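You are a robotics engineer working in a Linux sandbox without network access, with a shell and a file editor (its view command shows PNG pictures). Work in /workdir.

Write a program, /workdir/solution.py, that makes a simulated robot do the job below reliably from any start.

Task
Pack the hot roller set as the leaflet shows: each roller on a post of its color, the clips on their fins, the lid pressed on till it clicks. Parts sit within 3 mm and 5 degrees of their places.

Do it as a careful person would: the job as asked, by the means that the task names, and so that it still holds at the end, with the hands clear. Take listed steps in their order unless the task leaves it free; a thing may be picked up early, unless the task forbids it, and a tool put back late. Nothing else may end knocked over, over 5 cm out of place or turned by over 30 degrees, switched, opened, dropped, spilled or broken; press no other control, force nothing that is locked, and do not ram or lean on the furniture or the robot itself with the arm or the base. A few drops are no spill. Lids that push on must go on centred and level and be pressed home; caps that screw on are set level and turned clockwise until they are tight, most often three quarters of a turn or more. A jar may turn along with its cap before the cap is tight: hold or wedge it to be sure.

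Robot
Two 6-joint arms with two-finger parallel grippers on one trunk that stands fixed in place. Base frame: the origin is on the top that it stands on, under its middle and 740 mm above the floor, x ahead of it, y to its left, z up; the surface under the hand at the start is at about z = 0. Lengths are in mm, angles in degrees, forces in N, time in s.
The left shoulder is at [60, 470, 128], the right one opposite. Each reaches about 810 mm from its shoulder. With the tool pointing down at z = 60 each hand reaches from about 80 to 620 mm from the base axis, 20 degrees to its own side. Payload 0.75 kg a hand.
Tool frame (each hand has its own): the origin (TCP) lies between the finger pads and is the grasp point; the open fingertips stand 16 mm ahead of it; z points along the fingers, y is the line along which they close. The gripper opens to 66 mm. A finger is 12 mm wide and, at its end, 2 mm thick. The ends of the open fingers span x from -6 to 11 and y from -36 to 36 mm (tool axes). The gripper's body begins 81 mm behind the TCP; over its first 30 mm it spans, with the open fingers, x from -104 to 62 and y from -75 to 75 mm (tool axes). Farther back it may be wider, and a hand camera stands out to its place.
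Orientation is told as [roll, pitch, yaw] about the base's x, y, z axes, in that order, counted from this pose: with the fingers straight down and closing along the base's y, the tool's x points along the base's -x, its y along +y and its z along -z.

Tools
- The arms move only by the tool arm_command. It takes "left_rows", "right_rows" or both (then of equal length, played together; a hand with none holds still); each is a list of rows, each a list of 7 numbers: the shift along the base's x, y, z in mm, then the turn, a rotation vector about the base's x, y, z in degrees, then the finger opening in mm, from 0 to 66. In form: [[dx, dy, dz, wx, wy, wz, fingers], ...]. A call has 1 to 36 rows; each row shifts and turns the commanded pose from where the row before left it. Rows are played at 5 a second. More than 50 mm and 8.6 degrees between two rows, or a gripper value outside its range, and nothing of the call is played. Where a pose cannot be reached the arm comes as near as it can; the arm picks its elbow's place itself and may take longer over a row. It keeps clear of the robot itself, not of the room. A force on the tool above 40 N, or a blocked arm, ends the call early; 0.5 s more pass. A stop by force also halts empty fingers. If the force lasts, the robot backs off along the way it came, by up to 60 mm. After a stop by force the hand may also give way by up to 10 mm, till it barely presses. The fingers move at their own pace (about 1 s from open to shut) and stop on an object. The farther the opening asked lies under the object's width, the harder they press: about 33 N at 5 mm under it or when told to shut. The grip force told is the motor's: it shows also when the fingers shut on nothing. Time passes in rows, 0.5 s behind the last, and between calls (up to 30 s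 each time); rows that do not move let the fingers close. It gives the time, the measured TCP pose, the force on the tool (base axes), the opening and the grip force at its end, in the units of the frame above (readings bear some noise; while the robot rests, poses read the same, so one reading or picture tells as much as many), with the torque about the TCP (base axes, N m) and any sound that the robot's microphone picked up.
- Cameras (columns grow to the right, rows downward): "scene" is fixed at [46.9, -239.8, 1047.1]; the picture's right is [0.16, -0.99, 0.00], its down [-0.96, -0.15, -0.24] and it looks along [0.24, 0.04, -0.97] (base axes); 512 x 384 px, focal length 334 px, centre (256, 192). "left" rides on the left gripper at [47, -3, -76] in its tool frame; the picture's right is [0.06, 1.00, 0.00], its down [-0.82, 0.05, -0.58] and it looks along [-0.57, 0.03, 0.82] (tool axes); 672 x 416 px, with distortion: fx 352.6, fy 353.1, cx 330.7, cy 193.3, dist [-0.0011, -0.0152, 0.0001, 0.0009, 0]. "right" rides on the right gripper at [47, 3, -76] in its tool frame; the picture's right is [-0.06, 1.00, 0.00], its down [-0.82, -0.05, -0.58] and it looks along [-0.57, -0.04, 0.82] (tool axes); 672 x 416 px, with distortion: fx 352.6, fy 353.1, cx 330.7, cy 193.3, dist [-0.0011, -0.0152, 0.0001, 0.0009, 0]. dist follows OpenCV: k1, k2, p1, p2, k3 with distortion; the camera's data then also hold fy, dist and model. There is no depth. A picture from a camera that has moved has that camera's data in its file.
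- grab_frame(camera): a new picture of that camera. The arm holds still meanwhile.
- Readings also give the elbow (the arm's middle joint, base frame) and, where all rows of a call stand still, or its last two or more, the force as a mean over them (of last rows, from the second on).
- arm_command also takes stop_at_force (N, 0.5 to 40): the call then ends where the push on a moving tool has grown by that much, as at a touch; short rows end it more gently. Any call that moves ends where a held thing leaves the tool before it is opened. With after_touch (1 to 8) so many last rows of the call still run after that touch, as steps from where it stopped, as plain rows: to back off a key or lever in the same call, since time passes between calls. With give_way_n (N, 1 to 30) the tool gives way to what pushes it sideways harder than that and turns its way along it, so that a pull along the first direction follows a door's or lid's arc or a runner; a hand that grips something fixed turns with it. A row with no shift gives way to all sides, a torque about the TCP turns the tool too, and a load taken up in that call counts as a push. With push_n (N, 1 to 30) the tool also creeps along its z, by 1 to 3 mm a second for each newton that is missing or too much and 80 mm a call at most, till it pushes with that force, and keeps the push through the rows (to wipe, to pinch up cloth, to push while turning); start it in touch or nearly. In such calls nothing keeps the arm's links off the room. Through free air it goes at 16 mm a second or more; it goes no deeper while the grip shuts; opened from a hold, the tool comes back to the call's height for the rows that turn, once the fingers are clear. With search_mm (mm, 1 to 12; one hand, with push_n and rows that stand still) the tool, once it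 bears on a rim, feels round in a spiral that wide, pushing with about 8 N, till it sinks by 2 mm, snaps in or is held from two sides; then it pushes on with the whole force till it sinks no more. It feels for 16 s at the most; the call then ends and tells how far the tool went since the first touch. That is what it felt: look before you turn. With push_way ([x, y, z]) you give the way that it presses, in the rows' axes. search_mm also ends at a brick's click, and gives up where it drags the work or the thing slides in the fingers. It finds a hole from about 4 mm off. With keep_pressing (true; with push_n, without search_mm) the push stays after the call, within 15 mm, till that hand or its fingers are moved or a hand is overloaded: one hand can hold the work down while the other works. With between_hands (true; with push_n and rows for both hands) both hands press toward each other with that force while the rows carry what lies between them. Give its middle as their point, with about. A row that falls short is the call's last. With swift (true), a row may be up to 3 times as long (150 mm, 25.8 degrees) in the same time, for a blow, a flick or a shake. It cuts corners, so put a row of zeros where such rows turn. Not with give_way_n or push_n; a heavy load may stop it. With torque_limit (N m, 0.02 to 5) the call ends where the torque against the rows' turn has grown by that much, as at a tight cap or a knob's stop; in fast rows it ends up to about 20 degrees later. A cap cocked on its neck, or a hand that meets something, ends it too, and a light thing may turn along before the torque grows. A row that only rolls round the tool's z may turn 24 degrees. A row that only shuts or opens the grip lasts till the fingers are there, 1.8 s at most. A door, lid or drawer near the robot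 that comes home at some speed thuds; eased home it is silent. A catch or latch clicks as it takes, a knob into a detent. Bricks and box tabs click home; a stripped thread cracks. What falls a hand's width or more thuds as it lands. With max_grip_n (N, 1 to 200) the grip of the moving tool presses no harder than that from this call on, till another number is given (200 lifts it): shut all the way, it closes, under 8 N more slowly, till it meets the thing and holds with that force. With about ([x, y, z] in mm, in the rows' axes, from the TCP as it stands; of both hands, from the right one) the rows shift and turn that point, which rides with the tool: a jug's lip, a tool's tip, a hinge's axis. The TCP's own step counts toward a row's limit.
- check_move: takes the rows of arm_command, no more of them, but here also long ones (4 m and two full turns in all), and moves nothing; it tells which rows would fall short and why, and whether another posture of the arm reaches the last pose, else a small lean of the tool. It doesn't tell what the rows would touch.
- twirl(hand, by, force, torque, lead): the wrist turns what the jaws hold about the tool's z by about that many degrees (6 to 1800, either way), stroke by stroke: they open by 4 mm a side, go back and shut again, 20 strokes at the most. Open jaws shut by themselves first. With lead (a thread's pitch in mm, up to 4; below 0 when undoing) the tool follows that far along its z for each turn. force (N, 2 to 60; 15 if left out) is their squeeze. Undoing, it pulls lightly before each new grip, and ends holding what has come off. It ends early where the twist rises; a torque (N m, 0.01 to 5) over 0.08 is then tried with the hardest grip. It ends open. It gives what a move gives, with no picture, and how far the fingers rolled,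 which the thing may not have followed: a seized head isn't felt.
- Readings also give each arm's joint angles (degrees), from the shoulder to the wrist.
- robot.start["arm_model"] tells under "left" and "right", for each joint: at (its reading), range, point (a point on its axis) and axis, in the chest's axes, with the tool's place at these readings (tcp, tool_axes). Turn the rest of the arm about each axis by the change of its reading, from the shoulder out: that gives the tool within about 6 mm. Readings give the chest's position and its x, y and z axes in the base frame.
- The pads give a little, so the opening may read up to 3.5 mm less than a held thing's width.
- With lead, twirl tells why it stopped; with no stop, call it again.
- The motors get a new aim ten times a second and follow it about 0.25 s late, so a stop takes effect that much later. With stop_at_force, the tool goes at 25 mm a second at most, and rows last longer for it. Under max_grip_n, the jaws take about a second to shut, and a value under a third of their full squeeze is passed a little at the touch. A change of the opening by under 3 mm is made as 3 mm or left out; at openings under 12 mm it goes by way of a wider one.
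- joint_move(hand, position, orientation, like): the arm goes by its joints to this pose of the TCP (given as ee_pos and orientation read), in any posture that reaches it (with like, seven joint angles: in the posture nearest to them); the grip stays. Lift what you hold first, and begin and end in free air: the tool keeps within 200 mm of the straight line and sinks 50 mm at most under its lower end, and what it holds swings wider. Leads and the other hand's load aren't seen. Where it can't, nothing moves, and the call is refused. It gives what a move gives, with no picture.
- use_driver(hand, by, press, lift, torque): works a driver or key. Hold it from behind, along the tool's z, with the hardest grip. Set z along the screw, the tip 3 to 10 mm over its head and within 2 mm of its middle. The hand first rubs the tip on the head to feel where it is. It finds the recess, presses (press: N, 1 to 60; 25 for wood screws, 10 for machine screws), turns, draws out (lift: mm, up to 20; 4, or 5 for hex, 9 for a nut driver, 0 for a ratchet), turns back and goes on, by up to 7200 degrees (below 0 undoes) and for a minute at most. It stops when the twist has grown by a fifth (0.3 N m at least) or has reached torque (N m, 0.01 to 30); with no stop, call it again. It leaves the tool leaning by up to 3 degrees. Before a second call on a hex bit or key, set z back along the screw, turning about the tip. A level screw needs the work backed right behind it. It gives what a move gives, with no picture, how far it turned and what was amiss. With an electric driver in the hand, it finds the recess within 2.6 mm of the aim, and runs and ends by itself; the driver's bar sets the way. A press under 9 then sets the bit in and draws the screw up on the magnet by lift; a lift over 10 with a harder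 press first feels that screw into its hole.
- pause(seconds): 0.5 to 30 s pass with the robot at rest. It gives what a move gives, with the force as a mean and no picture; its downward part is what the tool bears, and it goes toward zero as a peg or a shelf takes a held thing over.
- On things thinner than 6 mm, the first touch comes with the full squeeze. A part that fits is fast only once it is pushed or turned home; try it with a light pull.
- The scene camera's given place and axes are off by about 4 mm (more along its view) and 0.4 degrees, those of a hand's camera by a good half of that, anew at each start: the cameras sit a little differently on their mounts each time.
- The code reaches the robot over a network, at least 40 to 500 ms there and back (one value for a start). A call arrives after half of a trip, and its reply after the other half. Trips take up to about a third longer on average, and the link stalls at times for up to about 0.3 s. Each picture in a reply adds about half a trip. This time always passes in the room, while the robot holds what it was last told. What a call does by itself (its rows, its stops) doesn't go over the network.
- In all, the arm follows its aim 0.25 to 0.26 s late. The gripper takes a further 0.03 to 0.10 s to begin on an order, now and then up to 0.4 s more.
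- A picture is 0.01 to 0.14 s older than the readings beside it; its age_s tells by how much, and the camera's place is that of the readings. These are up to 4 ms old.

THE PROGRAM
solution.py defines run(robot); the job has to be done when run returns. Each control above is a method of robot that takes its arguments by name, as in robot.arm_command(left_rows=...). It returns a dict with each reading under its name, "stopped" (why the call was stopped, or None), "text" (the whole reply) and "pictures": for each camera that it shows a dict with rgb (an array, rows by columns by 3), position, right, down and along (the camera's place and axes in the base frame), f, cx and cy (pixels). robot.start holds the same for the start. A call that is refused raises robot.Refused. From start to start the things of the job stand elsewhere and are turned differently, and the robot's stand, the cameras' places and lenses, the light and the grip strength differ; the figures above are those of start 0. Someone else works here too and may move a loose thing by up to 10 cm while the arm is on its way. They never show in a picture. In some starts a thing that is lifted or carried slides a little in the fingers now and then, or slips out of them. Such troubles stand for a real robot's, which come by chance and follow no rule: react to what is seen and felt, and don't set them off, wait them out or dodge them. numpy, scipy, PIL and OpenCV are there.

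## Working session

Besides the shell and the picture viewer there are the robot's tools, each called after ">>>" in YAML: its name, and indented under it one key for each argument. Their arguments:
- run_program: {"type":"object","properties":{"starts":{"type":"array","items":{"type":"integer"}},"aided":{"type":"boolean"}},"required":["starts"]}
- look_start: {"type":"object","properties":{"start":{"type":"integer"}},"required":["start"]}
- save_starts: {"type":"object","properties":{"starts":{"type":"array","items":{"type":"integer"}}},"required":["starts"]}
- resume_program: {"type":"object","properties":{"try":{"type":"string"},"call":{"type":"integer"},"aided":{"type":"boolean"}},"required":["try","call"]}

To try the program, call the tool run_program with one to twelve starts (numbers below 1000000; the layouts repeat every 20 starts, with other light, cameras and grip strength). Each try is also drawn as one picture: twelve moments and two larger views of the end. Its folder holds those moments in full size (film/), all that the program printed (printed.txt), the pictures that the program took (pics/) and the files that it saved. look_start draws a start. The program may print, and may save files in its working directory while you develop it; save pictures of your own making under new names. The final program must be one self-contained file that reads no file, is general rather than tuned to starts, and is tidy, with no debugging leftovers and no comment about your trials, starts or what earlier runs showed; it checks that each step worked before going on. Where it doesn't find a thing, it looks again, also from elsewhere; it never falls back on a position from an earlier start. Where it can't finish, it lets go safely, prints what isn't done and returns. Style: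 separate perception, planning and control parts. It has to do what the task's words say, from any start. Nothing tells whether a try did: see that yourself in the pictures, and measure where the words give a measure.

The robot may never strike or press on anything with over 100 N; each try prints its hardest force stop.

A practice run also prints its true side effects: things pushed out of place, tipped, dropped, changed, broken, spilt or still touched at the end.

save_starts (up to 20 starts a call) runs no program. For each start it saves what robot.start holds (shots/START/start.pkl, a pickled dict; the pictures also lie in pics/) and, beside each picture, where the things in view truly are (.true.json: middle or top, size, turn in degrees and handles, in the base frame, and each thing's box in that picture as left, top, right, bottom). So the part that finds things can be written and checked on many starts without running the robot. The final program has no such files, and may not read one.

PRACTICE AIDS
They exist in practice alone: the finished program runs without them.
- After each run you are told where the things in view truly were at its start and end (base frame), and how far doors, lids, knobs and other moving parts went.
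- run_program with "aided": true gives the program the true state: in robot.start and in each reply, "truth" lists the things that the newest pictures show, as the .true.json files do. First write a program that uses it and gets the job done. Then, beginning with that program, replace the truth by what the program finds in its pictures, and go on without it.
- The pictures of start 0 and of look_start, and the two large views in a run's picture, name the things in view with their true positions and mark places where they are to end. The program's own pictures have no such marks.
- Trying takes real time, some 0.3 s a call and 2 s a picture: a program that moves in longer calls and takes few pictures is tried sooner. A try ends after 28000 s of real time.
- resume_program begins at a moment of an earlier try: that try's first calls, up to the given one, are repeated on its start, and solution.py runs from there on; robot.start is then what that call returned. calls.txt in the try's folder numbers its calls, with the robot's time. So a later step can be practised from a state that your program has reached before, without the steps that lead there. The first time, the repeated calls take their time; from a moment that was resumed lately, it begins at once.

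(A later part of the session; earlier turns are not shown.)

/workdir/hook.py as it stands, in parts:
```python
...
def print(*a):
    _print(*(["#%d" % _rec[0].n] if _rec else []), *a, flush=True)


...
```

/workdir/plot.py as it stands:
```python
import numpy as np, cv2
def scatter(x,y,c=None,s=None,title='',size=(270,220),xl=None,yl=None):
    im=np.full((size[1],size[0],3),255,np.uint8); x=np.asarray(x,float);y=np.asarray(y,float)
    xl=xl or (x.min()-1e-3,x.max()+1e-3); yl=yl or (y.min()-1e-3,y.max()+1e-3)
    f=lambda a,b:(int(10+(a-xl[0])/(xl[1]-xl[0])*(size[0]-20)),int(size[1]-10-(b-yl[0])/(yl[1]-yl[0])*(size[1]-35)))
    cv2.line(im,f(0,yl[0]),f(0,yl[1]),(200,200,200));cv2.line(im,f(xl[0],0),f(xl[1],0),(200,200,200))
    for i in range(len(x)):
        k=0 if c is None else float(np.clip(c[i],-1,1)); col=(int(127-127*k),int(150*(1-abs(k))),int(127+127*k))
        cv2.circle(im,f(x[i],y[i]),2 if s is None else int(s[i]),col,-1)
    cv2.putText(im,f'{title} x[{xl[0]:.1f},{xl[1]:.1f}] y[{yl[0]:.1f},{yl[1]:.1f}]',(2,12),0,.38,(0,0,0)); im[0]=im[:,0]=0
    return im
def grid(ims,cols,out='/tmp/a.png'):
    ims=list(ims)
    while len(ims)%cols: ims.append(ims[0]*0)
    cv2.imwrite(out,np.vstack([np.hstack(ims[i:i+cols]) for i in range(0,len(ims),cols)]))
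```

```bash
cd /workdir && cat src/50_control.py src/60_job.py
```

```text
# ==================================================================================================
# Control
# ==================================================================================================

class Setback(Exception):
    """A step that did not work, and can be tried anew."""


def softness(joints):
    """How far the arm's weight bends each joint, and how far friction lets it trail its command."""
    upper, fore = np.sin(np.radians(np.cumsum(joints[1:3])))
    weight = upper + 0.7 * fore
    return (np.array([0, 1.1 * weight, 0.44 * fore, 0, 0, 0]),
            np.array([0.16, 0.39 + 0.67 * abs(weight), 0.42, 0.1, 0.24, 0.18]))


def rows_along(commands, opening):
    """The rows that lead through these poses, none of them too long."""
    rows = []
    for first, last in zip(commands, commands[1:]):
        shift, spin = (last - first)[:3, 3], turn_of(last[:3, :3] @ first[:3, :3].T)
        count = int(max(length(shift) / 49, length(spin) / 8.4)) + 1
        rows += [[*(np.r_[shift, spin] / count).round(4).tolist(), float(opening)]] * count
    return rows


class Arm:
    """One arm. Poses given to it and told by it are true ones, by its calibration.

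    Every move starts from the last reading, so that going to the same goal again makes up for what
    was missing.
    """

    def __init__(self, robot, side):
        self.robot, self.side = robot, side
        self.kinematics = Kinematics(robot.start["arm_model"][side], np.array(robot.start["chest position"]))
        self.calibration, self.balance = Calibration(self.kinematics), np.ones(3)
        self.lead, self.opening = np.zeros(6), FULL_OPENING         # lead: of each joint's command over the joint
        self.load, self.load_width = None, 0.0                      # the thing held, posed in the tool's frame
        self.clicked = False
        self.note(robot.start)
        self.mount = inverse(self.read) @ View(robot.start["pictures"][side]).camera

    def note(self, reply):
        axes = Rotation.from_euler("xyz", reply[f"{self.side}_orientation"], degrees=True).as_matrix()
        self.read = pose(axes @ POINTING_DOWN, reply[f"{self.side}_ee_pos"])
        self.width = reply[f"{self.side}_width"]
        self.listen(reply)

    def listen(self, reply):
        self.clicked |= any(word in str(reply.get("heard")) for word in ("snap", "click"))

    @property
    def tool(self):
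        return self.calibration.true_pose(self.read)

    @property
    def fingers(self):
        return Thing(fingers_shape(round(self.width)), self.tool)

    @property
    def carried(self):
        return Thing(self.load.shape, self.tool @ self.load.pose)

    @property
    def holding(self):
        return self.load is not None and self.width > 6

    def putting(self, goal):
        """The tool's pose that has the held thing at the goal."""
        return goal @ inverse(self.load.pose)

    def look(self):
        reply = self.robot.grab_frame(camera=self.side)
        self.listen(reply)
        view = View(reply["pictures"][self.side], self.balance)
        self.read = view.camera @ inverse(self.mount)
        view.camera = self.calibration.camera(self.kinematics.joints(self.read), self.mount)
        hidden = paint(view, [self.fingers])
        if self.load:
            hidden |= paint(view, [self.carried], "dark" if self.load.shape is LID else None)
        view.hidden = grown(hidden, 6)
        return view

    def send(self, rows, **options):
        """Play the rows. Gives why they were stopped, or None."""
        for start in range(0, len(rows), 36):
            reply = self.robot.arm_command(**{f"{self.side}_rows": rows[start:start + 36]}, **options)
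            self.note(reply)
            if self.load and (not self.holding or "left the tool" in str(reply["stopped"])):
                raise Setback(f"the {self.load.shape.name} slipped out of the hand")
            if reply["stopped"]:
                return reply["stopped"]
        return None

    def follow(self, goals, shift, spin, opening=None, **options):
        """Go through these poses, leading each joint by its sag and slack. Gives why it was stopped, or None."""
        self.opening = self.opening if opening is None else min(opening, FULL_OPENING)
        path = pace([self.read, *map(self.calibration.read_pose, goals)], shift, spin)
        joints, commands = self.kinematics.joints(np.array([self.read, *path])), []
        steps = np.diff(joints, axis=0, prepend=joints[:1])
        for now, step in zip(joints, steps):
            sag, slack = softness(now)
            self.lead = np.clip(self.lead + 12 * step, -slack, slack)
            commands.append(self.kinematics.forward(now - sag + self.lead))
        stopped = self.send(rows_along(commands, self.opening), **options)
        reached = self.kinematics.joints(self.read)
        _, slack = softness(reached)
        pulled = (steps * (reached - joints[0]) >= 0).all(0) & (abs(reached - joints[0]) > 0.5)
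        self.lead = np.clip(0 if stopped else self.lead + ~pulled * (joints[-1] - reached), -slack, slack)
        return stopped

    def go(self, *goals, opening=None, shift=25, spin=6):
        """Go through these poses in straight lines."""
        stopped = self.follow(goals, shift, spin, opening)
        if stopped or length(self.miss(goals[-1], PAD)) > 35:
            raise Setback(f"the {self.side} arm was {stopped or 'not able to get there'}")

    def travel(self, goal, opening=None):
        """Go there over the top of everything."""
        self.go(*plan_path(self.kinematics, self.tool, goal, self.load), opening=opening, shift=42, spin=7.5)

    def feel(self, goal, force=9, shift=5):
        """Go slowly toward the goal till something pushes back with this force. Tells whether it did."""
        return bool(self.follow([goal], shift, 2, stop_at_force=force))

    def miss(self, goal, point):
        """How far this point of the tool's frame is from where the goal has it."""
        return apply(goal, point) - apply(self.tool, point)

    def grip(self, opening):
        self.opening = min(opening, FULL_OPENING)
        self.send([[0, 0, 0, 0, 0, 0, float(self.opening)]] * 2)


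# ==================================================================================================
# The job
# ==================================================================================================

CALIBRATION_LOOKS = ((-40, 15, 290), (0, 0, 230), (35, 25, 260), (0, 30, 370), (0, 35, 230), (25, 5, 220))
NEAR_PLACES = ((-150, -60), (20, -200), (20, -340), (-150, -250))
FAR_PLACES = ((-60, -470), (100, -450), (120, -150), (0, 0), (-280, -200), (-280, -40), (-280, 120), (-150, 250),
              (100, 130), (0, 400))
LID_PLACES = ((0, 260), (-100, 260), (0, 380), (0, 130), (0, 0), (-140, 100), (0, -200))
NUDGES = ((0, 0), (0, 0), (2, 0), (-2, 0), (0, 2), (0, -2))


class Job:
    def __init__(self, robot):
        self.left, self.right = self.arms = Arm(robot, "left"), Arm(robot, "right")
        self.shoulders = [arm.kinematics.shoulder for arm in self.arms]
        self.scene, self.active = None, None
        self.troubles = []            # the places where a thing could not be taken

    # ---- Looking ---------------------------------------------------------------------------------

    def other(self, arm):
        return self.left if arm is self.right else self.right

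    def obstacles(self, but=None):
        return Obstacles(self.scene.things(but), self.scene.bench)

    def park(self, arm):
        rest = pose(tool_axes(0, 0), [*arm.kinematics.shoulder[:2] + [240, 0], 260])
        arm.travel(pose(arm.tool[:3, :3], rest[:3, 3]) if arm.load else rest)

    def use(self, arm):
        """Give the bench to this arm."""
        if arm is not self.active:
            self.park(self.other(arm))
            self.active = arm

    def look_at(self, arm, point, distance, swing=0, lean=10):
        tool = plan_view(arm, point, distance, self.obstacles(), swing, lean)
        if tool is None:
            raise Setback(f"the {arm.side} hand cannot look there")
        self.use(arm)
        arm.travel(tool, FULL_OPENING)
        return arm.look()

    def look_over(self, x, y, distance):
        """Look down at this place, given from the middle of the board, with the hand of its side."""
        point = self.scene.bench.pose[:3, 3] + [x, y, 35]
        return self.look_at(self.left if point[1] > 70 else self.right, point, distance, 0, 0)

    def find_case(self):
        for arm, y in ((self.left, 60), (self.right, -60), (self.left, 220), (self.right, -220)):
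            self.scene = Scene(self.shoulders, pose(place=[360, y, BOARD_TOP + DECK_HEIGHT]))
            case, share = search_case(self.look_at(arm, self.scene.case.middle, 380))
            if share > 0.25:
                self.scene = Scene(self.shoulders, case)
                return
        raise Setback("the case is nowhere to be seen")

    def calibrate(self):
        """Look at the case from several postures of each arm, to learn how their readings are off."""
        sightings = []
        for arm, way in ((self.left, -1), (self.right, 1)):
            for swing, lean, distance in CALIBRATION_LOOKS:
                view = self.look_at(arm, self.scene.case.middle + 20 * UP, distance, way * swing, lean)
                case = Thing(CASE, align_colours(view, [self.scene.case], 70) @ self.scene.case.pose)
                fit = fit_outlines([view], [case], [], (4, 4, 4, 20, 20, 20), reaches=(10, 8, 6, 4, 3, 2, 2))
                if fit.share > 0.6 and fit.edges > 250:
                    case.pose = fit.motion @ case.pose
                    arm.balance = arm.balance * white_balance(view, case)
                    sightings.append(sighting(arm.calibration, arm.kinematics.joints(arm.read), arm.mount,
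                                              view, case.pose, fit))
            if sum(seen.calibration is arm.calibration for seen in sightings) < 4:
                raise Setback(f"the {arm.side} camera does not show the case well")
        case, misfits = calibrate(sightings, self.scene.case.pose)
        self.scene = Scene(self.shoulders, case)
        if (misfits > 4).sum() > 1:
            raise Setback("the views of the case do not agree")

    def refind_case(self, arm):
        """Look for a case that has been moved."""
        for distance, swing in ((330, 0), (400, 25), (400, -25)):
            if self.scene.locate_case(self.look_at(arm, self.scene.case.middle, distance, swing)):
                return
        raise Setback("the case is nowhere to be seen")

    def seek(self, shape):
        """Look at one place after another where such a thing may be; yields after each look."""
        for x, y in LID_PLACES if shape is LID else NEAR_PLACES + FAR_PLACES:
            self.update(shape, [self.look_over(x, y, 370)])
            yield

    def update(self, shape, views):
        (self.scene.update_lid if shape is LID else self.scene.update)(views)

    def survey(self):
        """Get to know the case, the arms' errors, the parts and the lid."""
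        for last in (False, False, True):
            try:
                self.find_case()
                self.calibrate()
                break
            except Setback:
                if last:
                    raise
        for x, y in NEAR_PLACES:
            self.scene.update([self.look_over(x, y, 380)])
        any(self.scene.loose_of(LID) for _ in self.seek(LID))

    # ---- Taking ----------------------------------------------------------------------------------

    def trouble_with(self, thing):
        return sum(length(thing.middle - place) < 30 for place in self.troubles)

    def choose(self, slot):
        """The next step toward filling the slot.

        A thing that lies loose in the case comes first, and one that has given trouble last.
        """
        scene = self.scene

        def rank(plan):
            return plan.cost + 10 * self.trouble_with(plan.thing) - 100 * scene.over_case(plan.thing.middle)

        for _ in chain([None], self.seek(slot.shape)):
            plans = (plan_step(thing, slot, scene, self.arms) for thing in scene.loose_of(slot.shape))
            plan = min(filter(None, plans), key=rank, default=None)
            if plan and self.trouble_with(plan.thing) != 3:
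                break
        if not plan:
            raise Setback(f"no {slot.shape.name} is within reach")
        return plan

    def inspect(self, plan, slot):
        """Look at the thing from afar and from close by, and plan again by what is seen."""
        arm, scene = plan.arm, self.scene
        views = [self.look_at(arm, plan.thing.middle, 200 + slot.shape.radius, *plan_angle(arm, plan.thing))]
        for close in (False, True):
            if close:
                arm.travel(plan_close_view((plan.thing.pose @ plan.grip)[:3, :3], plan.thing.middle, self.obstacles()))
                views.append(arm.look())
            self.update(slot.shape, views)
            near = [thing for thing in scene.loose_of(slot.shape)
                    if length(thing.middle - plan.thing.middle) < (20 if close else 60)]
            thing = min(near, key=lambda thing: length(thing.middle - plan.thing.middle), default=None)
            if not thing or not scene.refine(thing, views):
                raise Setback(f"the {slot.shape.name} is no longer where it was")
            plan = plan_step(thing, slot, scene, [arm])
            if not plan:
                raise Setback(f"the {slot.shape.name} cannot be taken as it lies")
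        return plan

    def pick(self, plan):
        arm, thing = plan.arm, plan.thing
        tool = thing.pose @ plan.grip
        around = [other.highest for other in self.scene.things() if length(other.middle - thing.middle) < 90]
        clear = max(around) + 12 - lowest_point(tool)
        if length((arm.tool - tool)[:2, 3]) > 130 or length(turn_of(tool @ inverse(arm.tool))) > 25:
            arm.travel(lifted(tool))
        opening = self.obstacles(thing).opening(tool, plan.width)
        arm.go(raised(tool, clear + 25), raised(tool, clear + 8), opening=opening, shift=35)
        if not self.scene.confirm(thing, arm.look()):
            raise Setback(f"the {thing.shape.name} is no longer where it was")
        tool = thing.pose @ plan.grip
        arm.go(raised(tool, clear))
        for height in (8, 0, 0, 0):
            if length(arm.miss(tool, PAD) * [1, 1, 0.5]) > 1.7 and arm.feel(raised(tool, height)):
                if arm.miss(tool, PAD)[2] < -6:
                    raise Setback(f"something is in the way of taking the {thing.shape.name}")
                break
        arm.load_width = plan.width
        arm.grip(0)
        if abs(arm.width - plan.width + 2) > 5:
            raise Setback(f"the fingers missed the {thing.shape.name}")
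        arm.load = Thing(thing.shape, centred(inverse(arm.tool) @ thing.pose, plan.grip))
        self.scene.loose.remove(thing)

    def take(self, slot):
        """Take up a thing for the slot. Gives the plan for it."""
        plan = self.choose(slot)
        try:
            plan = self.inspect(plan, slot)
            self.pick(plan)
        except Setback:
            self.troubles.append(plan.thing.middle)
            raise
        return plan

    def measure_load(self, arm):
        """See how the thing sits in the hand. Gives the view."""
        view = arm.look()
        seen, share = fit_held(view, arm.carried, arm.fingers, self.scene.packed())
        arm.load.pose = inverse(arm.tool) @ seen
        if share < 0.3:
            raise Setback(f"the {arm.load.shape.name} does not show well in the hand")
        return view

    # ---- Putting ---------------------------------------------------------------------------------

    def release(self, arm):
        """Open the fingers as far as there is room, and draw them up."""
        arm.load, opening = None, self.obstacles().opening(arm.tool, max(arm.load_width, arm.width))
        arm.grip(opening)
        arm.go(raised(arm.tool, np.clip(TRAVEL_HEIGHT + 15 - lowest_point(arm.tool), 20, 50)), shift=20)

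    def seat(self, arm, slot, goal):
        """Lower the held thing into its slot and press it home; where it catches, try again a little aside."""
        scene, local = self.scene, inverse(self.scene.case.pose) @ goal

        def tool_at(level, nudge=(0, 0)):
            return arm.putting(scene.case.pose @ shifted(local, [*nudge, level]))

        def height():
            return (inverse(scene.case.pose) @ arm.carried.pose - local)[2, 3]

        def press(nudge):
            for force in slot.forces:
                before = height()
                arm.feel(tool_at(-10 - 1.6 * force, nudge), force, 4)
                if arm.clicked if slot is LID_SLOT else height() < 2.5 or before - height() < 1.5:
                    break
            return arm.clicked if slot is LID_SLOT else height() < 5.5

        top, arm.clicked = max(TRAVEL_HEIGHT - goal[2, 3], slot.entry + 40), False
        for nudge in NUDGES:
            arm.go(tool_at(top + 8), tool_at(top - 8), shift=35)
            arm.feel(tool_at(slot.entry + 24, nudge))
            if not scene.confirm_case(self.measure_load(arm)):
                raise Setback("the case is no longer where it was")
            for step in (15, 8, 5):
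                aim = tool_at(slot.entry + step, nudge)
                if step > 5 or length(arm.miss(aim, arm.load.pose[:3, 3])[:2]) > 1:
                    arm.feel(aim)
            if press(nudge):
                return
            print(slot.name, "caught", round(height(), 1))
            arm.go(raised(arm.tool, slot.entry + 15 - height()))
        raise Setback(f"the {slot.shape.name} does not go home")

    def insert(self, arm, slot, goal):
        """Put the held thing in its slot."""
        scene = self.scene
        arm.travel(plan_hover(arm, goal, scene.case.middle))
        if not scene.locate_case(self.measure_load(arm)):
            self.refind_case(self.other(arm))
            self.use(arm)
        goal = plan_placing(arm, slot_goals(scene.case, slot), self.obstacles())
        if goal is None:
            raise Setback(f"the {slot.shape.name} cannot be put in as it sits in the hand")
        arm.travel(lifted(arm.putting(goal), arm.load, TRAVEL_HEIGHT + 8))
        self.seat(arm, slot, goal)
        self.release(arm)
        scene.filled.append(slot)
        if slot is not LID_SLOT:
            self.check([slot], self.right if slot.shape is CLIP else arm)

    def check(self, slots, arm):
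        """Look whether these things sit in their slots; those that do not count as loose again."""
        scene = self.scene
        middle = np.mean([scene.seated(slot).middle for slot in slots], axis=0)
        for swing in (25, -10, -40) if arm is self.right else (-25, 10, 40):
            view = self.look_at(arm, middle, 190 + slots[0].shape.radius + 3 * len(slots), swing, 18)
            if scene.locate_case(view):
                slots = [slot for slot in slots if not scene.sits_right(slot, view)]
            if not slots:
                return
            print("doubt", [slot.name for slot in slots])
        scene.filled = [slot for slot in scene.filled if slot not in slots]
        scene.loose += [scene.seated(slot) for slot in slots]
        self.update(slots[0].shape, [view])
        raise Setback(f"the {slots[0].shape.name} does not sit right")

    def set_down(self, arm, goal):
        """Set the held thing down on the bench."""
        scene, thing = self.scene, Thing(arm.load.shape, goal)
        arm.travel(plan_hover(arm, goal, thing.middle))
        scene.update([self.measure_load(arm)])
        if room_at(thing.middle, thing.shape, scene.things()) < 0:
            raise Setback(f"the place for the {thing.shape.name} is taken")
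        arm.travel(arm.putting(raised(goal, 75)))
        arm.go(arm.putting(raised(goal, 30)))
        self.measure_load(arm)
        arm.feel(arm.putting(raised(goal, 12)))
        arm.feel(arm.putting(raised(goal, -12)), 5, 3)
        self.release(arm)
        scene.loose.append(thing)

    def free_hand(self):
        """After a setback: set down what a hand still holds, or look where it has fallen."""
        scene = self.scene
        for arm in self.arms:
            if arm.holding:
                shape = arm.load.shape
                self.use(arm)
                arm.go(lifted(arm.tool, arm.load))
                spots = scene.lid_spots() if shape is LID else scene.shared_spots() + scene.spare_spots()
                spots = free_spots(arm.carried, spots, scene.things(), 12)
                goals = (plan_placing(arm, resting_goals(shape, spots, [rest]), self.obstacles()) for rest, _ in shape.rests)
                goal = next((goal for goal in goals if goal is not None), None)
                if goal is None:
                    raise Setback(f"there is no room to set the {shape.name} down")
                self.set_down(arm, goal)
            elif not arm.opening:
                fallen = arm.load and arm.carried
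                self.release(arm)
                if fallen:
                    self.update(fallen.shape, [self.look_at(arm, np.r_[fallen.middle[:2], 30], 380, 0, 0)])

    def fill(self, slot):
        """Get a thing of the right kind into the slot, in as many steps and tries as it takes."""
        for _ in range(12):
            try:
                self.free_hand()
                if slot in self.scene.filled:
                    return
                plan = self.take(slot)
                if plan.slot:
                    self.insert(plan.arm, slot, plan.goal)
                else:
                    self.set_down(plan.arm, plan.goal)
            except Setback as setback:
                print(f"{slot.name}: {setback}")

    def missing(self, slots):
        return [slot for slot in slots if not self.scene or slot not in self.scene.filled]

    def do(self):
        self.survey()
        for _ in range(3):
            for slot in self.missing(SLOTS):
                self.fill(slot)
            if self.missing(SLOTS):
                return
            try:
                self.check(SLOTS, self.right)
            except Setback as setback:
                print(f"On a last look, {setback}")
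            else:
                return self.fill(LID_SLOT)

    def finish(self):
        """Let go of everything, take the hands away and tell what is not done."""
        for step in (self.free_hand, *(partial(self.park, arm) for arm in self.arms)):
            try:
                step()
            except Setback as setback:
                print(setback)
        missing = self.missing(SLOTS + [LID_SLOT])
        print("Not in place: " + ", ".join(slot.name for slot in missing) if missing else "The set is packed and shut.")


def run(robot):
    job = Job(robot)
    try:
        job.do()
    except (Setback, robot.Refused) as reason:
        print(f"Cannot go on: {reason}")
    job.finish()
```

```bash
cd /workdir && cat hook.py dev.py dump.py t.sh sheet.py dev_probe.py /tmp/ed.py /tmp/pl.py replay.py
```

```text
# ---- development hook (not part of the final program) ----
import pickle, time, traceback


class Recorder:
    def __init__(self, robot):
        self.robot, self.start, self.n, self.Refused, self.t = robot, robot.start, 0, robot.Refused, 0.0
        self.file = open("log.pkl", "wb")
        self.keep(robot.start)

    def keep(self, entry):
        pickle.dump(entry, self.file)
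        self.file.flush()

    def __getattr__(self, name):
        def call(**args):
            self.n += 1
            try:
                reply = getattr(self.robot, name)(**args)
            except self.robot.Refused as e:
                self.keep((name, args, {"refused": str(e)}))
                raise
            kept = dict(reply)
            kept["pictures"] = {c: dict(p, rgb=cv2.imencode(".png", p["rgb"])[1]) for c, p in reply.get("pictures", {}).items()}
            self.keep((name, args, kept))
            self.t = reply.get("time", self.t)
            return reply
        return call


_run, _print, _rec = run, print, []


def print(*a):
    _print(*(["#%d" % _rec[0].n] if _rec else []), *a, flush=True)


def run(robot):
    rec = Recorder(robot)
    _rec.append(rec)
    try:
        DEV(rec) if "DEV" in globals() else _run(rec)
    except Exception:
        print(traceback.format_exc()[-700:])
    finally:
        print("t", rec.t, "cpu", round(time.process_time()))
import glob,pickle,sys
for _f in sorted(glob.glob('/workdir/src/[1-6]*.py')): exec(compile(open(_f).read(),_f,'exec'))
sys.path.insert(0,'/workdir')
from plot import *
np.set_printoptions(precision=2,suppress=True,linewidth=200)
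def read_pose_of(r,h): return pose(Rotation.from_euler('xyz',r[h+'_orientation'],degrees=True).as_matrix()@POINTING_DOWN,r[h+'_ee_pos'])
def overlay(view,things,others=(),zoom=1,col=(255,255,0),im=None):
    im=cv2.resize(view.rgb.clip(0,255).astype(np.uint8),None,fx=zoom,fy=zoom,interpolation=cv2.INTER_CUBIC) if im is None else im
    for t in things:
        P,n,so=outline(view,t,3/zoom); uv=view.project(P); k=view.shows(uv,0)
        if not k.any(): continue
        met,_=trace(view,(uv-.7*n)[k],list(things)+list(others))
        for u in uv[k][met==so[k]]: cv2.circle(im,tuple(np.round((u+.5)*zoom-.5).astype(int)),0,col,-1)
    return im
def old_run(run):
    """calibrated views of an exploration run"""
    log=pickle.load(open(f'/workdir/runs/{run}/log.pkl','rb')); st=log[0][1]
    cal={h:Calibration(Kinematics(st['arm_model'][h],st['chest position'])) for h in('left','right')}
    V=[]
    for tag,h,T,r,g in log[1:]:
        if g is None: continue
        c=list(g['pictures'])[0]; v=View(g['pictures'][c]); v.tag=tag; v.hand=c; v.r=r
        Tt=read_pose_of(r,c); v.q=cal[c].kinematics.joints(Tt); v.mount=inverse(Tt)@v.camera; v.cal=cal[c]
        v.hidden=grown(paint(v,[Thing(fingers_shape(round(r[c+'_width'])),Tt)]),6); V.append(v)
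    S=[];case=None
    for v in V:
        if v.tag!='cal': continue
        if case is None: case,sc=search_case(v); print('search',case[:3,3],heading(case[:3,0]),sc)
        c=Thing(CASE,case); c.pose=align_colours(v,[c])@c.pose
        f=fit_outlines([v],[c],[],[4,4,4,20,20,20],reaches=(10,8,6,4,3,2,2)); c.pose=f.motion@c.pose
        S.append(sighting(v.cal,v.q,v.mount,v,c.pose,f)); print(f.edges,round(f.share,2),end=' | ')
    case,mis=calibrate(S,case); print('\ncase',case[:3,3],heading(case[:3,0]),mis)
    for v in V: v.camera=v.cal.camera(v.q,v.mount)
    return V,Thing(CASE,case),st,cal
import json
def truth_things(n):
    out=[]
    seen=set()
    for f in sorted(glob.glob(f'/workdir/shots/{n%20}/pics/*.true.json')):
        for t in json.load(open(f))['things']:
            k=(t['name'],tuple(t['centre']))
            if k in seen: continue
            seen.add(k); c=np.array(t['centre'],float)
            sh={'large hot roller':ROLLERS['teal'],'medium hot roller':ROLLERS['purple'],'small hot roller':ROLLERS['pink'],'roller clip':CLIP,'roller case lid':LID}.get(t['name'])
            if sh is None: continue
            th=Thing(sh,pose(about_z(t['yaw']+90),c-sh.middle)); th.t=t; out.append(th)
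    return out
def crop(view,thing,things,size=260,others=(),draw=True):
    uv=view.project(apply(thing.pose,thing.shape.points)); c=(uv.min(0)+uv.max(0))/2; half=(uv.max(0)-uv.min(0)).max()*.65+4; z=size/2/half
    M=np.array([[z,0,size/2-z*c[0]],[0,z,size/2-z*c[1]]]); im=cv2.warpAffine(view.rgb,M,(size,size),flags=cv2.INTER_CUBIC).clip(0,255); im=(255*(im/255)**.75).astype(np.uint8)
    for t in (things if draw else []):
        P,n,so=outline(view,t,5/z); u=view.project(P); k=view.shows(u,0)
        if not k.any(): continue
        met,_=trace(view,(u-.7*n)[k],list(things)+list(others))
        for p in u[k][met==so[k]]: cv2.circle(im,tuple(np.round(p*z+M[:,2]).astype(int)),0,(255,255,0),-1)
    return np.ascontiguousarray(im[::-1,::-1,::-1])
def hull_dist(px,corners):
    h=cv2.convexHull(corners.astype(np.float32))[:,0].astype(float); s=np.roll(h,-1,0)-h; L=np.linalg.norm(s,axis=1); k=L>1e-4; n=s[k,::-1]*[1,-1]/L[k,None]
    return ((px[:,None]-h[k])*n).sum(2).max(1)
def fit_shape(views,build,p,free,T0,others=(),reaches=(4,3,3,2,2),cam=.4,prior=3.):
    """fit shape parameters, pose (x y z yaw) and small camera shifts"""
    x=np.zeros(len(free)+4+2*len(views)); p0=dict(p); C0=[v.camera.copy() for v in views]
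    def mk(x):
        q=dict(p0); q.update({k:p0[k]+x[i] for i,k in enumerate(free)}); n=len(free)
        for j,v in enumerate(views): v.camera=C0[j]@pose(place=[*x[n+4+2*j:n+6+2*j],0])
        return q,Thing(build(q),pose(about_z(x[n+3])@T0[:3,:3],T0[:3,3]+x[n:n+3]))
    for R in reaches:
        q,t=mk(x); obs=[]
        for v in views:
            P,n,off=find_edges(v,[t],list(others),R); k=~np.isnan(off); P,n,off=P[k],n[k],off[k]; uv=v.project(P)
            met,_=trace(v,uv-.7*n,[t]); obs.append([(uv+n*off[:,None])[met==s] for s in t.shape.solids])
        def res(x):
            q,t=mk(x); r=[hull_dist(o,v.project(apply(t.pose,s.points))) for v,ob in zip(views,obs) for s,o in zip(t.shape.solids,ob) if len(o)]
            return np.r_[np.concatenate(r),x[:len(free)]/prior,x[len(free)+4:]/cam]
        def jac(x):
            r=res(x); return np.column_stack([(res(x+.05*e)-r)/.05 for e in np.eye(len(x))])
        s=least_squares(res,x,jac,loss='cauchy',f_scale=.6,max_nfev=4); x=s.x
    q,t=mk(x); print({k:round(float(q[k]),1) for k in free},'pose',t.pose[:3,3],round(heading(t.pose[:3,0]),1),'n',len(s.fun),'med',np.median(abs(s.fun)).round(2))
    return q,t
def mkview(d):
    v=View(dict(rgb=np.zeros((8,8,3),np.uint8),f=1,cx=0,cy=0,right=[1,0,0],down=[0,1,0],along=[0,0,1],position=[0,0,0]))
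    v.rgb=d['rgb'].astype(np.float32); v.size=np.array(v.rgb.shape[1::-1]); v.matrix=d['matrix']; v.distortion=d['distortion']; v.camera=d['camera'].copy()
    v.hidden=np.zeros(v.rgb.shape[:2],bool); v.colours=v.sort_colours(); v.tool=d['tool']; v.width=d['width']; v.k=d['k']; v.side=d['side']; return v
def shape_named(n): return {s.name:s for s in [*PARTS,CASE,LID,ARM_BASE]}[n]
def load_dump(run):
    V,L,case=pickle.load(open(f'/tmp/d_{run}.pkl','rb')); C={}
    def view(k):
        if k not in C: C[k]=mkview(V[k]); C[k].hidden=V[k]['hidden'].copy(); C[k].where=V[k]['where']
        return C[k]
    for l in L: l['O']=[Thing(shape_named(n),p) for n,p in l['others']]
    return view,L,case,V
def joint_fit(samples,build,p,free,reaches=(4,3,2),prior=1.,sig=None):
    """samples: (views, pose, others, spread6); shared shape parameters, a pose step for each"""
    n=len(free); x=np.zeros(n); Y=np.zeros((len(samples),6))
    def shape(x): return build({**p,**{k:p[k]+x[i] for i,k in enumerate(free)}})
    def placed(sh,s,y): return Thing(sh,nudged(s[1],y,apply(s[1],sh.middle)))
    for R in reaches:
        sh=shape(x); OB=[]
        for s,y in zip(samples,Y):
            t=placed(sh,s,y); ob=[]
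            for v in s[0]:
                P,nn,off=find_edges(v,[t],list(s[2]),R); k=~np.isnan(off); P,nn,off=P[k],nn[k],off[k]; uv=v.project(P)
                met=trace(v,uv-.7*nn,[t])[0] if k.any() else np.zeros(0,object); ob.append([(uv+nn*off[:,None])[met==so] for so in sh.solids])
            OB.append(ob)
        def res(sh,i,y):
            t=placed(sh,samples[i],y); return np.concatenate([np.zeros(0)]+[hull_dist(o,v.project(apply(t.pose,so.points))) for v,ob in zip(samples[i][0],OB[i]) for so,o in zip(sh.solids,ob) if len(o)])
        for it in range(2):
            sh=shape(x); shs=[shape(x+.05*e) for e in np.eye(n)]; H=np.eye(n)/prior**2; g=-x/prior**2; back=[]; E=[]
            for i,s in enumerate(samples):
                r=res(sh,i,Y[i]); A=np.column_stack([(res(z,i,Y[i])-r)/.05 for z in shs]); B=np.column_stack([(res(sh,i,Y[i]+.05*e)-r)/.05 for e in np.eye(6)])
                w=.1/(1+(r/.7)**2); Pm=np.diag(1/np.array(s[3],float)**2); D=np.linalg.inv(B.T@(B*w[:,None])+Pm); C=A.T@(B*w[:,None]); gb=-B.T@(w*r)-Pm@Y[i]
                H=H+A.T@(A*w[:,None])-C@D@C.T; g=g-A.T@(w*r)-C@D@gb; back.append((D,C,gb)); E.append(abs(r))
            dx=np.linalg.solve(H,g); x=x+dx
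            for i,(D,C,gb) in enumerate(back): Y[i]+=D@(gb-C.T@dx)
    q={**p,**{k:round(float(p[k]+x[i]),2) for i,k in enumerate(free)}}; print(q,'sd',np.sqrt(np.diag(np.linalg.inv(H))),'med',np.median(np.concatenate(E)).round(2),len(samples))
    return q,[placed(shape(x),s,y) for s,y in zip(samples,Y)],Y

def load_log(run):
    f=open(f'/workdir/runs/{run}/log.pkl','rb'); first=pickle.load(f); log=[]
    if isinstance(first,tuple): return first
    while True:
        try: log.append(pickle.load(f))
        except Exception: return first,log
"""dump.py RUN: replays a try; writes /tmp/d_RUN.pkl and /tmp/t_RUN.txt (calls, fits and prints in order)"""
import sys,pickle
RUN=sys.argv[1]
exec(open('/workdir/replay.py').read())
import builtins
PR=[]
_print=builtins.print
def _p(*a,**k): PR.append((robot.k,' '.join(map(str,a))))
print=_p
SNAP=[]
def _snap(r,job,*a,**k):
    s=job.scene; SNAP.append(dict(k=robot.k,case=s.case.pose.copy(),bench=s.bench.pose.copy(),loose=[(t.shape.name,t.pose.copy()) for t in s.loose],filled=[x.name for x in s.filled]))
wrap_(Job,'update',_snap)
def _plan(r,job,plan,*a,**k): _p('PLAN',plan.arm.side,plan.thing.shape.name,plan.thing.middle.round(1),'tilt',round(plan.thing.tilt),'slot',plan.slot and plan.slot.name,'cost',round(plan.cost,1),'pad',apply(plan.grip,PAD).round(),'across',plan.grip[:3,1].round(1),'lean',round(float(leans(plan.thing.pose@plan.grip))),round(float(leans(plan.goal@plan.grip))))
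wrap_(Job,'pick',None,lambda job,plan:_plan(None,job,plan))
try: DEV(robot) if 'DEV' in globals() else _run(robot)
except End: pass
print=_print
def vd(v):
    c=[c for c in CALLS if c<v.k and CALLS[c]['arm'] is v.arm]
    return dict(k=v.k,rgb=v.rgb.astype(np.float16),camera=v.camera,matrix=v.matrix,distortion=v.distortion,tool=v.tool,width=CALLS[max(c)]['reply'][v.arm.side+'_width'],side=v.arm.side,hidden=v.hidden,where=v.where)
V={k:vd(v) for k,v in VIEWS.items()}
FITS=[F for i,F in enumerate(FITS) if not(F['before'][0].shape.colour=='clear' and i+1<len(FITS) and FITS[i+1]['before'][0].shape.colour=='clear')]
L=[dict(k=F['k'],where=F['where'],name=F['before'][0].shape.name,before=F['before'][0].pose,after=F['after'][0].pose,also=[(t.shape.name,t.pose) for t in F['after'][1:]],others=[(t.shape.name,t.pose) for t in F['others'] if t.shape.name not in('hand','fingers')],views=[v.k for v in F['views']],share=F['fit'].share,edges=F['fit'].edges) for F in FITS]
pickle.dump((V,L,JOB[0].scene.case.pose),open(f'/tmp/d_{RUN}.pkl','wb'))
pickle.dump((SNAP,{a.side:a.calibration.values for a in JOB[0].arms}),open(f'/tmp/s_{RUN}.pkl','wb'))
lines=[]
for k,c in CALLS.items():
    arm=c['arm']; r=c['reply']; s=arm.side
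    e='' if c['aim'] is None else f"err {(c['tool']-c['aim'])[:3,3].round(1)} {length(turn_of(c['tool']@inverse(c['aim']))):.1f}"
    lines.append((k,0,' '.join(map(str,[k,s[0],c['where'][-16:],c['n'],'tcp',c['tool'][:3,3].round().astype(int),e,'F',np.round(r[s+'_ft_force']).astype(int),'w',r[s+'_width'],('foot '+str(c['load'].pose[:3,3].round(1))+' t%.1f'%c['load'].tilt) if c['load'] else '',r.get('heard',''),('STOP' if 'force' in (r['stopped'] or '') else (r['stopped'] or '')[:60])]))))
for F in FITS: lines.append((F['k'],1,' '.join(map(str,[F['k'],'  fit','/'.join(F['where'].split('/')[-3:]),F['before'][0].shape.name,F['fit'].edges,round(F['fit'].share,2),'rot',turn_of(F['fit'].motion).round(1),'d',(F['after'][0].middle-F['before'][0].middle).round(1),'at',F['after'][0].middle.round(1)]))))
for k,t in PR: lines.append((k,2,f'{k} >>> {t}'))
import re
open(f'/tmp/t_{RUN}.txt','w').write('\n'.join(re.sub(r' +',' ',l[2]).replace('[ ','[').replace(' ]',']') for l in sorted(lines,key=lambda l:l[:2]))+'\n')
print(RUN,len(robot.log))
#!/bin/sh
# t.sh RUN a b: the lines of a replayed try
awk -v a=$2 -v b=$3 '$1>=a && $1<=b' /tmp/t_$1.txt
"""sheet.py RUN cols scale k1 k2 ...: pictures of a try, upright"""
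import sys,glob,cv2,numpy as np
from plot import grid
run,cols,scale=sys.argv[1],int(sys.argv[2]),float(sys.argv[3]); ims=[]
for k in sys.argv[4:]:
    f=glob.glob(f'/workdir/runs/{run}/pics/{int(k):03d}_*.png')[0]; im=cv2.resize(cv2.imread(f)[::-1,::-1],None,fx=scale,fy=scale,interpolation=cv2.INTER_AREA)
    cv2.putText(im,f.split('/')[-1][:-4],(4,16),0,.55,(0,255,0),2); ims.append(im)
grid(ims,cols)


def DEV(robot):
    job = Job(robot)
    for arm in job.arms:
        job.park(arm)
    rng, data = np.random.default_rng(0), []
    for n in range(900):
        arm = job.arms[n % 2]
        K, s = arm.kinematics, 1 if arm.side == "right" else -1
        while True:
            if n % 6 < 4:
                place = [rng.uniform(-20, 260), s * rng.uniform(-250, 120), rng.uniform(30, 330)]
            else:
                a, r = rng.uniform(-20, 110), rng.uniform(90, 240)
                place = K.shoulder * [1, 1, 0] + about_z(s * a) @ [r, 0, rng.uniform(25, 200)]
            goal = pose(about_z(rng.uniform(-180, 180)) @ about_y(-rng.uniform(0, 1) ** 1.3 * 65) @ about_z(rng.choice([0, 0, 180, rng.uniform(-180, 180)])) @ POINTING_DOWN, place)
            q = K.joints(goal)
            if ((K.LOW < q) & (q < K.HIGH)).all() and lowest_point(goal) > 5:
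                break
        q0 = K.joints(arm.read)
        shares = np.r_[np.linspace(0, 0.6, 9)[:-1], np.linspace(0.6, 1, 22)]
        path = [K.forward(q0 + t * (q - q0)) for t in shares]
        rows = [[*np.r_[(b - a)[:3, 3], turn_of(b[:3, :3] @ a[:3, :3].T)].round(3).tolist(), 40.0] for a, b in zip(path, path[1:])]
        try:
            reply = robot.robot.check_move(**{arm.side + "_rows": rows})
        except robot.Refused as e:
            print(e)
            continue
        data.append((arm.side, path, reply["text"]))
    pickle.dump(data, open("probe.pkl", "wb"))
def sub(f,a,b,n=1):
    f='/workdir/src/'+{'G':'10_geometry','M':'20_models','P':'30_perception','S':'35_scene','L':'40_planning','C':'50_control','J':'60_job'}[f]+'.py'
    s=open(f).read(); assert s.count(a)==n,(f,a,s.count(a)); open(f,'w').write(s.replace(a,b))
exec(open('/workdir/dev.py').read())
import time
class R: pass
Y0={**{n:-30 for n in(0,1,3,6,7,9,12,15,18)},**{n:20 for n in(5,10,13,16,19)},**{n:70 for n in(2,4,11,14,17)},8:120}
for n in map(int,sys.argv[1:]):
    r=R(); r.start=pickle.load(open(f'/workdir/shots/{n}/start.pkl','rb')); job=Job(r)
    sc=job.scene=Scene(job.shoulders,pose(place=[358,Y0[n],51.4])); sc.loose=truth_things(n); out=[]; t0=time.time()
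    for slot in SLOTS+[LID_SLOT]:
        o=''
        for _ in range(4):
            p=cheapest(*(plan_step(t,slot,sc,job.arms) for t in sc.loose_of(slot.shape)))
            if not p: o+='NONE'; break
            q=p.arm.kinematics.joints(p.arm.kinematics.drawn_in(lifted(p.goal@p.grip,Thing(p.thing.shape,inverse(p.grip)))))
            o+=f"{p.arm.side[0]}{p.cost:.0f}/{leans(p.goal@p.grip):.0f}/{q[2]:.0f} "; sc.loose.remove(p.thing)
            if p.slot: sc.filled.append(slot); break
            sc.loose.append(Thing(p.thing.shape,p.goal))
        out.append(o.strip())
    print(n,Y0[n],' | '.join(out),round(time.time()-t0))
"""exec after setting RUN (and optionally CURRENT=True): replays a try; fills LOOKS_, CALLS, FITS"""
import pickle,sys,glob,copy,io,contextlib
sys.path.insert(0,'/workdir')
exec(open('/workdir/dev.py').read())
_src=open(f'/workdir/runs/{RUN}/solution.py').read()
if globals().get('CURRENT'): _src=''.join(open(f).read() for f in sorted(glob.glob('/workdir/src/[1-6]*.py')))+_src[_src.index('\n\n# ---- development hook'):]
exec(compile(_src,'sol','exec'))
class End(BaseException): pass
class Fake:
    class Refused(Exception): pass
    def __init__(s): s.start,s.log=load_log(RUN); s.k=0; s.t=0
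    def __getattr__(s,name):
        def call(**a):
            if s.k>=min(len(s.log),globals().get('UPTO',9999)): raise End()
            n,args,r=s.log[s.k]; s.k+=1
            if n!=name or (n=='grab_frame' and a!=args): print('DIVERGED at',s.k,name,n); raise End()
            if 'refused' in r: raise s.Refused(r['refused'])
            r=dict(r); r['pictures']={c:dict(p,rgb=cv2.imdecode(p['rgb'],1)) for c,p in r['pictures'].items()}; s.t=r.get('time',s.t); s.last=r; s.args=args
            return r
        return call
robot=Fake(); VIEWS={}; CALLS={}; FITS=[]; JOB=[]; STACK=[]
def wrap_(owner,name,after=None,before=None):
    f=owner[name] if isinstance(owner,dict) else getattr(owner,name)
    def g(*a,**k):
        if before: before(*a,**k)
        STACK.append(name)
        try: r=f(*a,**k)
        finally: STACK.pop()
        if after: after(r,*a,**k)
        return r
    owner.__setitem__(name,g) if isinstance(owner,dict) else setattr(owner,name,g)
def _look(v,arm): v.k=robot.k; v.arm=arm; v.tool=arm.tool; v.where='/'.join(STACK); VIEWS[robot.k]=v
wrap_(Arm,'look',_look)
AIM=[None]
def _aim(arm,goals,*a,**k): AIM[0]=goals[-1]
wrap_(Arm,'follow',None,_aim)
def _send(r,arm,rows,**o):
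    CALLS[robot.k]=dict(arm=arm,aim=AIM[0],read=arm.read.copy(),tool=arm.tool,reply=robot.last,where='/'.join(x for x in STACK if x not in('follow','rest')),n=len(rows),load=arm.carried if arm.load else None,o=o); AIM[0]=None
wrap_(Arm,'send',_send)
def _fit(f,views,things,others,*a,**k): FITS.append(dict(k=robot.k,fit=f,views=views,before=[Thing(t.shape,t.pose.copy()) for t in things],after=[Thing(t.shape,f.motion@t.pose) for t in things],others=[Thing(t.shape,t.pose.copy()) for t in others],where='/'.join(STACK)))
wrap_(globals(),'fit_outlines',_fit)
wrap_(Job,'__init__',lambda r,j,*a:JOB.append(j))
for _c in(Job,Arm,Scene):
    for _n,_f in list(vars(_c).items()):
        if callable(_f) and _n not in('__init__','look','send','do','note','follow','use','fill','seek','missing','putting','miss','seated','packed','things','loose_of','ground','in_bounds'): wrap_(_c,_n)
def play(quiet=False):
    try:
        with contextlib.redirect_stdout(io.StringIO() if quiet else sys.stdout): DEV(robot) if 'DEV' in globals() else _run(robot)
    except End: pass
def show_fit(F,zoom=1):
    v=F['views'][-1]; im=overlay(v,F['before'],F['others'],zoom,(255,0,0)); im=overlay(v,F['after'],F['others'],zoom,(255,255,0),im)
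    im=np.ascontiguousarray(im[::-1,::-1,::-1]); cv2.putText(im,f"{F['k']} {F['where'].split('/')[-1]} {F['fit'].edges} {F['fit'].share:.2f}",(5,18),0,.6,(0,255,0),2); return im
def show_view(k,things=(),scale=1):
    im=np.ascontiguousarray(overlay(VIEWS[k],list(things))[::-1,::-1,::-1]); im=cv2.resize(im,None,fx=scale,fy=scale,interpolation=cv2.INTER_AREA); cv2.putText(im,f"{k} {VIEWS[k].where}",(5,18),0,.55,(0,255,0),2); return im
def list_fits(a=0,b=9999):
    for F in FITS:
        if a<=F['k']<=b: print(F['k'],F['where'],F['before'][0].shape.name,F['fit'].edges,round(F['fit'].share,2),'rot',turn_of(F['fit'].motion).round(1),'d',(F['after'][0].middle-F['before'][0].middle).round(1),'at',F['after'][0].middle.round(1))
def list_calls(a=0,b=9999,only=''):
    for k,c in CALLS.items():
        if a<=k<=b and only in c['where']:
            arm=c['arm']; r=c['reply']; s=arm.side; q=arm.kinematics.joints(c['read']); Rq=about_z(q[0])
            e='' if c['aim'] is None else f"err {(Rq.T@(c['tool']-c['aim'])[:3,3]).round(1)} {length(turn_of(c['tool']@inverse(c['aim']))):.1f}"
            print(k,f"{r['time']:.0f}",s[0],c['where'][-20:],c['n'],'tcp',c['tool'][:3,3].round().astype(int),e,'F',np.round(r[s+'_ft_force']).astype(int),'w',r[s+'_width'],('foot '+str(c['load'].pose[:3,3].round(1))) if c['load'] else '',r.get('heard',''),(r['stopped'] or '')[:60])
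```

```bash
cd /workdir && cat > /tmp/p1.py <<'E'
exec(open('/workdir/dev.py').read())
import re,collections
D=pickle.load(open('/workdir/runs/016_start3/probe.pkl','rb'))
print(len(D))
c=collections.Counter(re.sub(r'[-\d.]+','#',t)[:260] for s,p,t in D)
for k,v in c.most_common(14): print(v,repr(k))
for s,p,t in D[:4]: print(t[:600]); print()
E
python3 /tmp/p1.py
```

```text
900
807 'every row is in reach'
8 "right hand would fall short: row #, # (row #: the arm would meet the robot's body; short by # mm and # degrees; no clear posture reaches the last pose from here; it does with the tool turned by [#, #, #] degrees about the base axes)"
8 "left hand would fall short: row # (row #: the arm would meet the robot's body; short by # mm and # degrees; no clear posture reaches the last pose from here; it does with the tool turned by [#, #, #] degrees about the base axes)"
6 "left hand would fall short: row #, #, # (row #: the arm would meet the robot's body; short by # mm and # degrees; no clear posture reaches the last pose from here)"
6 "right hand would fall short: row # (row #: the arm would meet the robot's body; short by # mm and # degrees; no clear posture reaches the last pose from here; it does with the tool turned by [#, #, #] degrees about the base axes)"
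5 "left hand would fall short: row #, #, #, #, # (row #: the arm would meet the robot's body; short by # mm and # degrees; no clear posture reaches the last pose from here)"
5 "right hand would fall short: row #, #, # (row #: the arm would meet the robot's body; short by # mm and # degrees; no clear posture reaches the last pose from here)"
5 "left hand would fall short: row #, # (row #: the arm would meet the robot's body; short by # mm and # degrees; no clear posture reaches the last pose from here; it does with the tool turned by [#, #, #] degrees about the base axes)"
4 "right hand would fall short: row #, #, #, # (row #: the arm would meet the robot's body; short by # mm and # degrees; no clear posture reaches the last pose from here; it does with the tool turned by [#, #, #] degrees about the base axes)"
4 "left hand would fall short: row #, #, #, # (row #: the arm would meet the robot's body; short by # mm and # degrees; no clear posture reaches the last pose from here)"
3 "left hand would fall short: row #, #, # (row #: the arm would meet the robot's body; short by # mm and # degrees; no clear posture reaches the last pose from here; it does with the tool turned by [#, #, #] degrees about the base axes)"
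3 "right hand would fall short: row #, #, #, #, #, #, # (row #: the arm would meet the robot's body; short by # mm and # degrees; no clear posture reaches the last pose from here)"
3 "left hand would fall short: row #, #, #, #, #, #, #, #, # (row #: the arm would meet the robot's body; short by # mm and # degrees; no clear posture reaches the last pose from here)"
3 "right hand would fall short: row #, #, #, #, #, #, #, #, #, # (row #: the arm would meet the robot's body; short by # mm and # degrees; no clear posture reaches the last pose from here)"
every row is in reach

every row is in reach

left hand would fall short: row 27, 28, 29 (row 27: the arm would meet the robot's body; short by 16.0 mm and 4.0 degrees; no clear posture reaches the last pose from here)

every row is in reach
```

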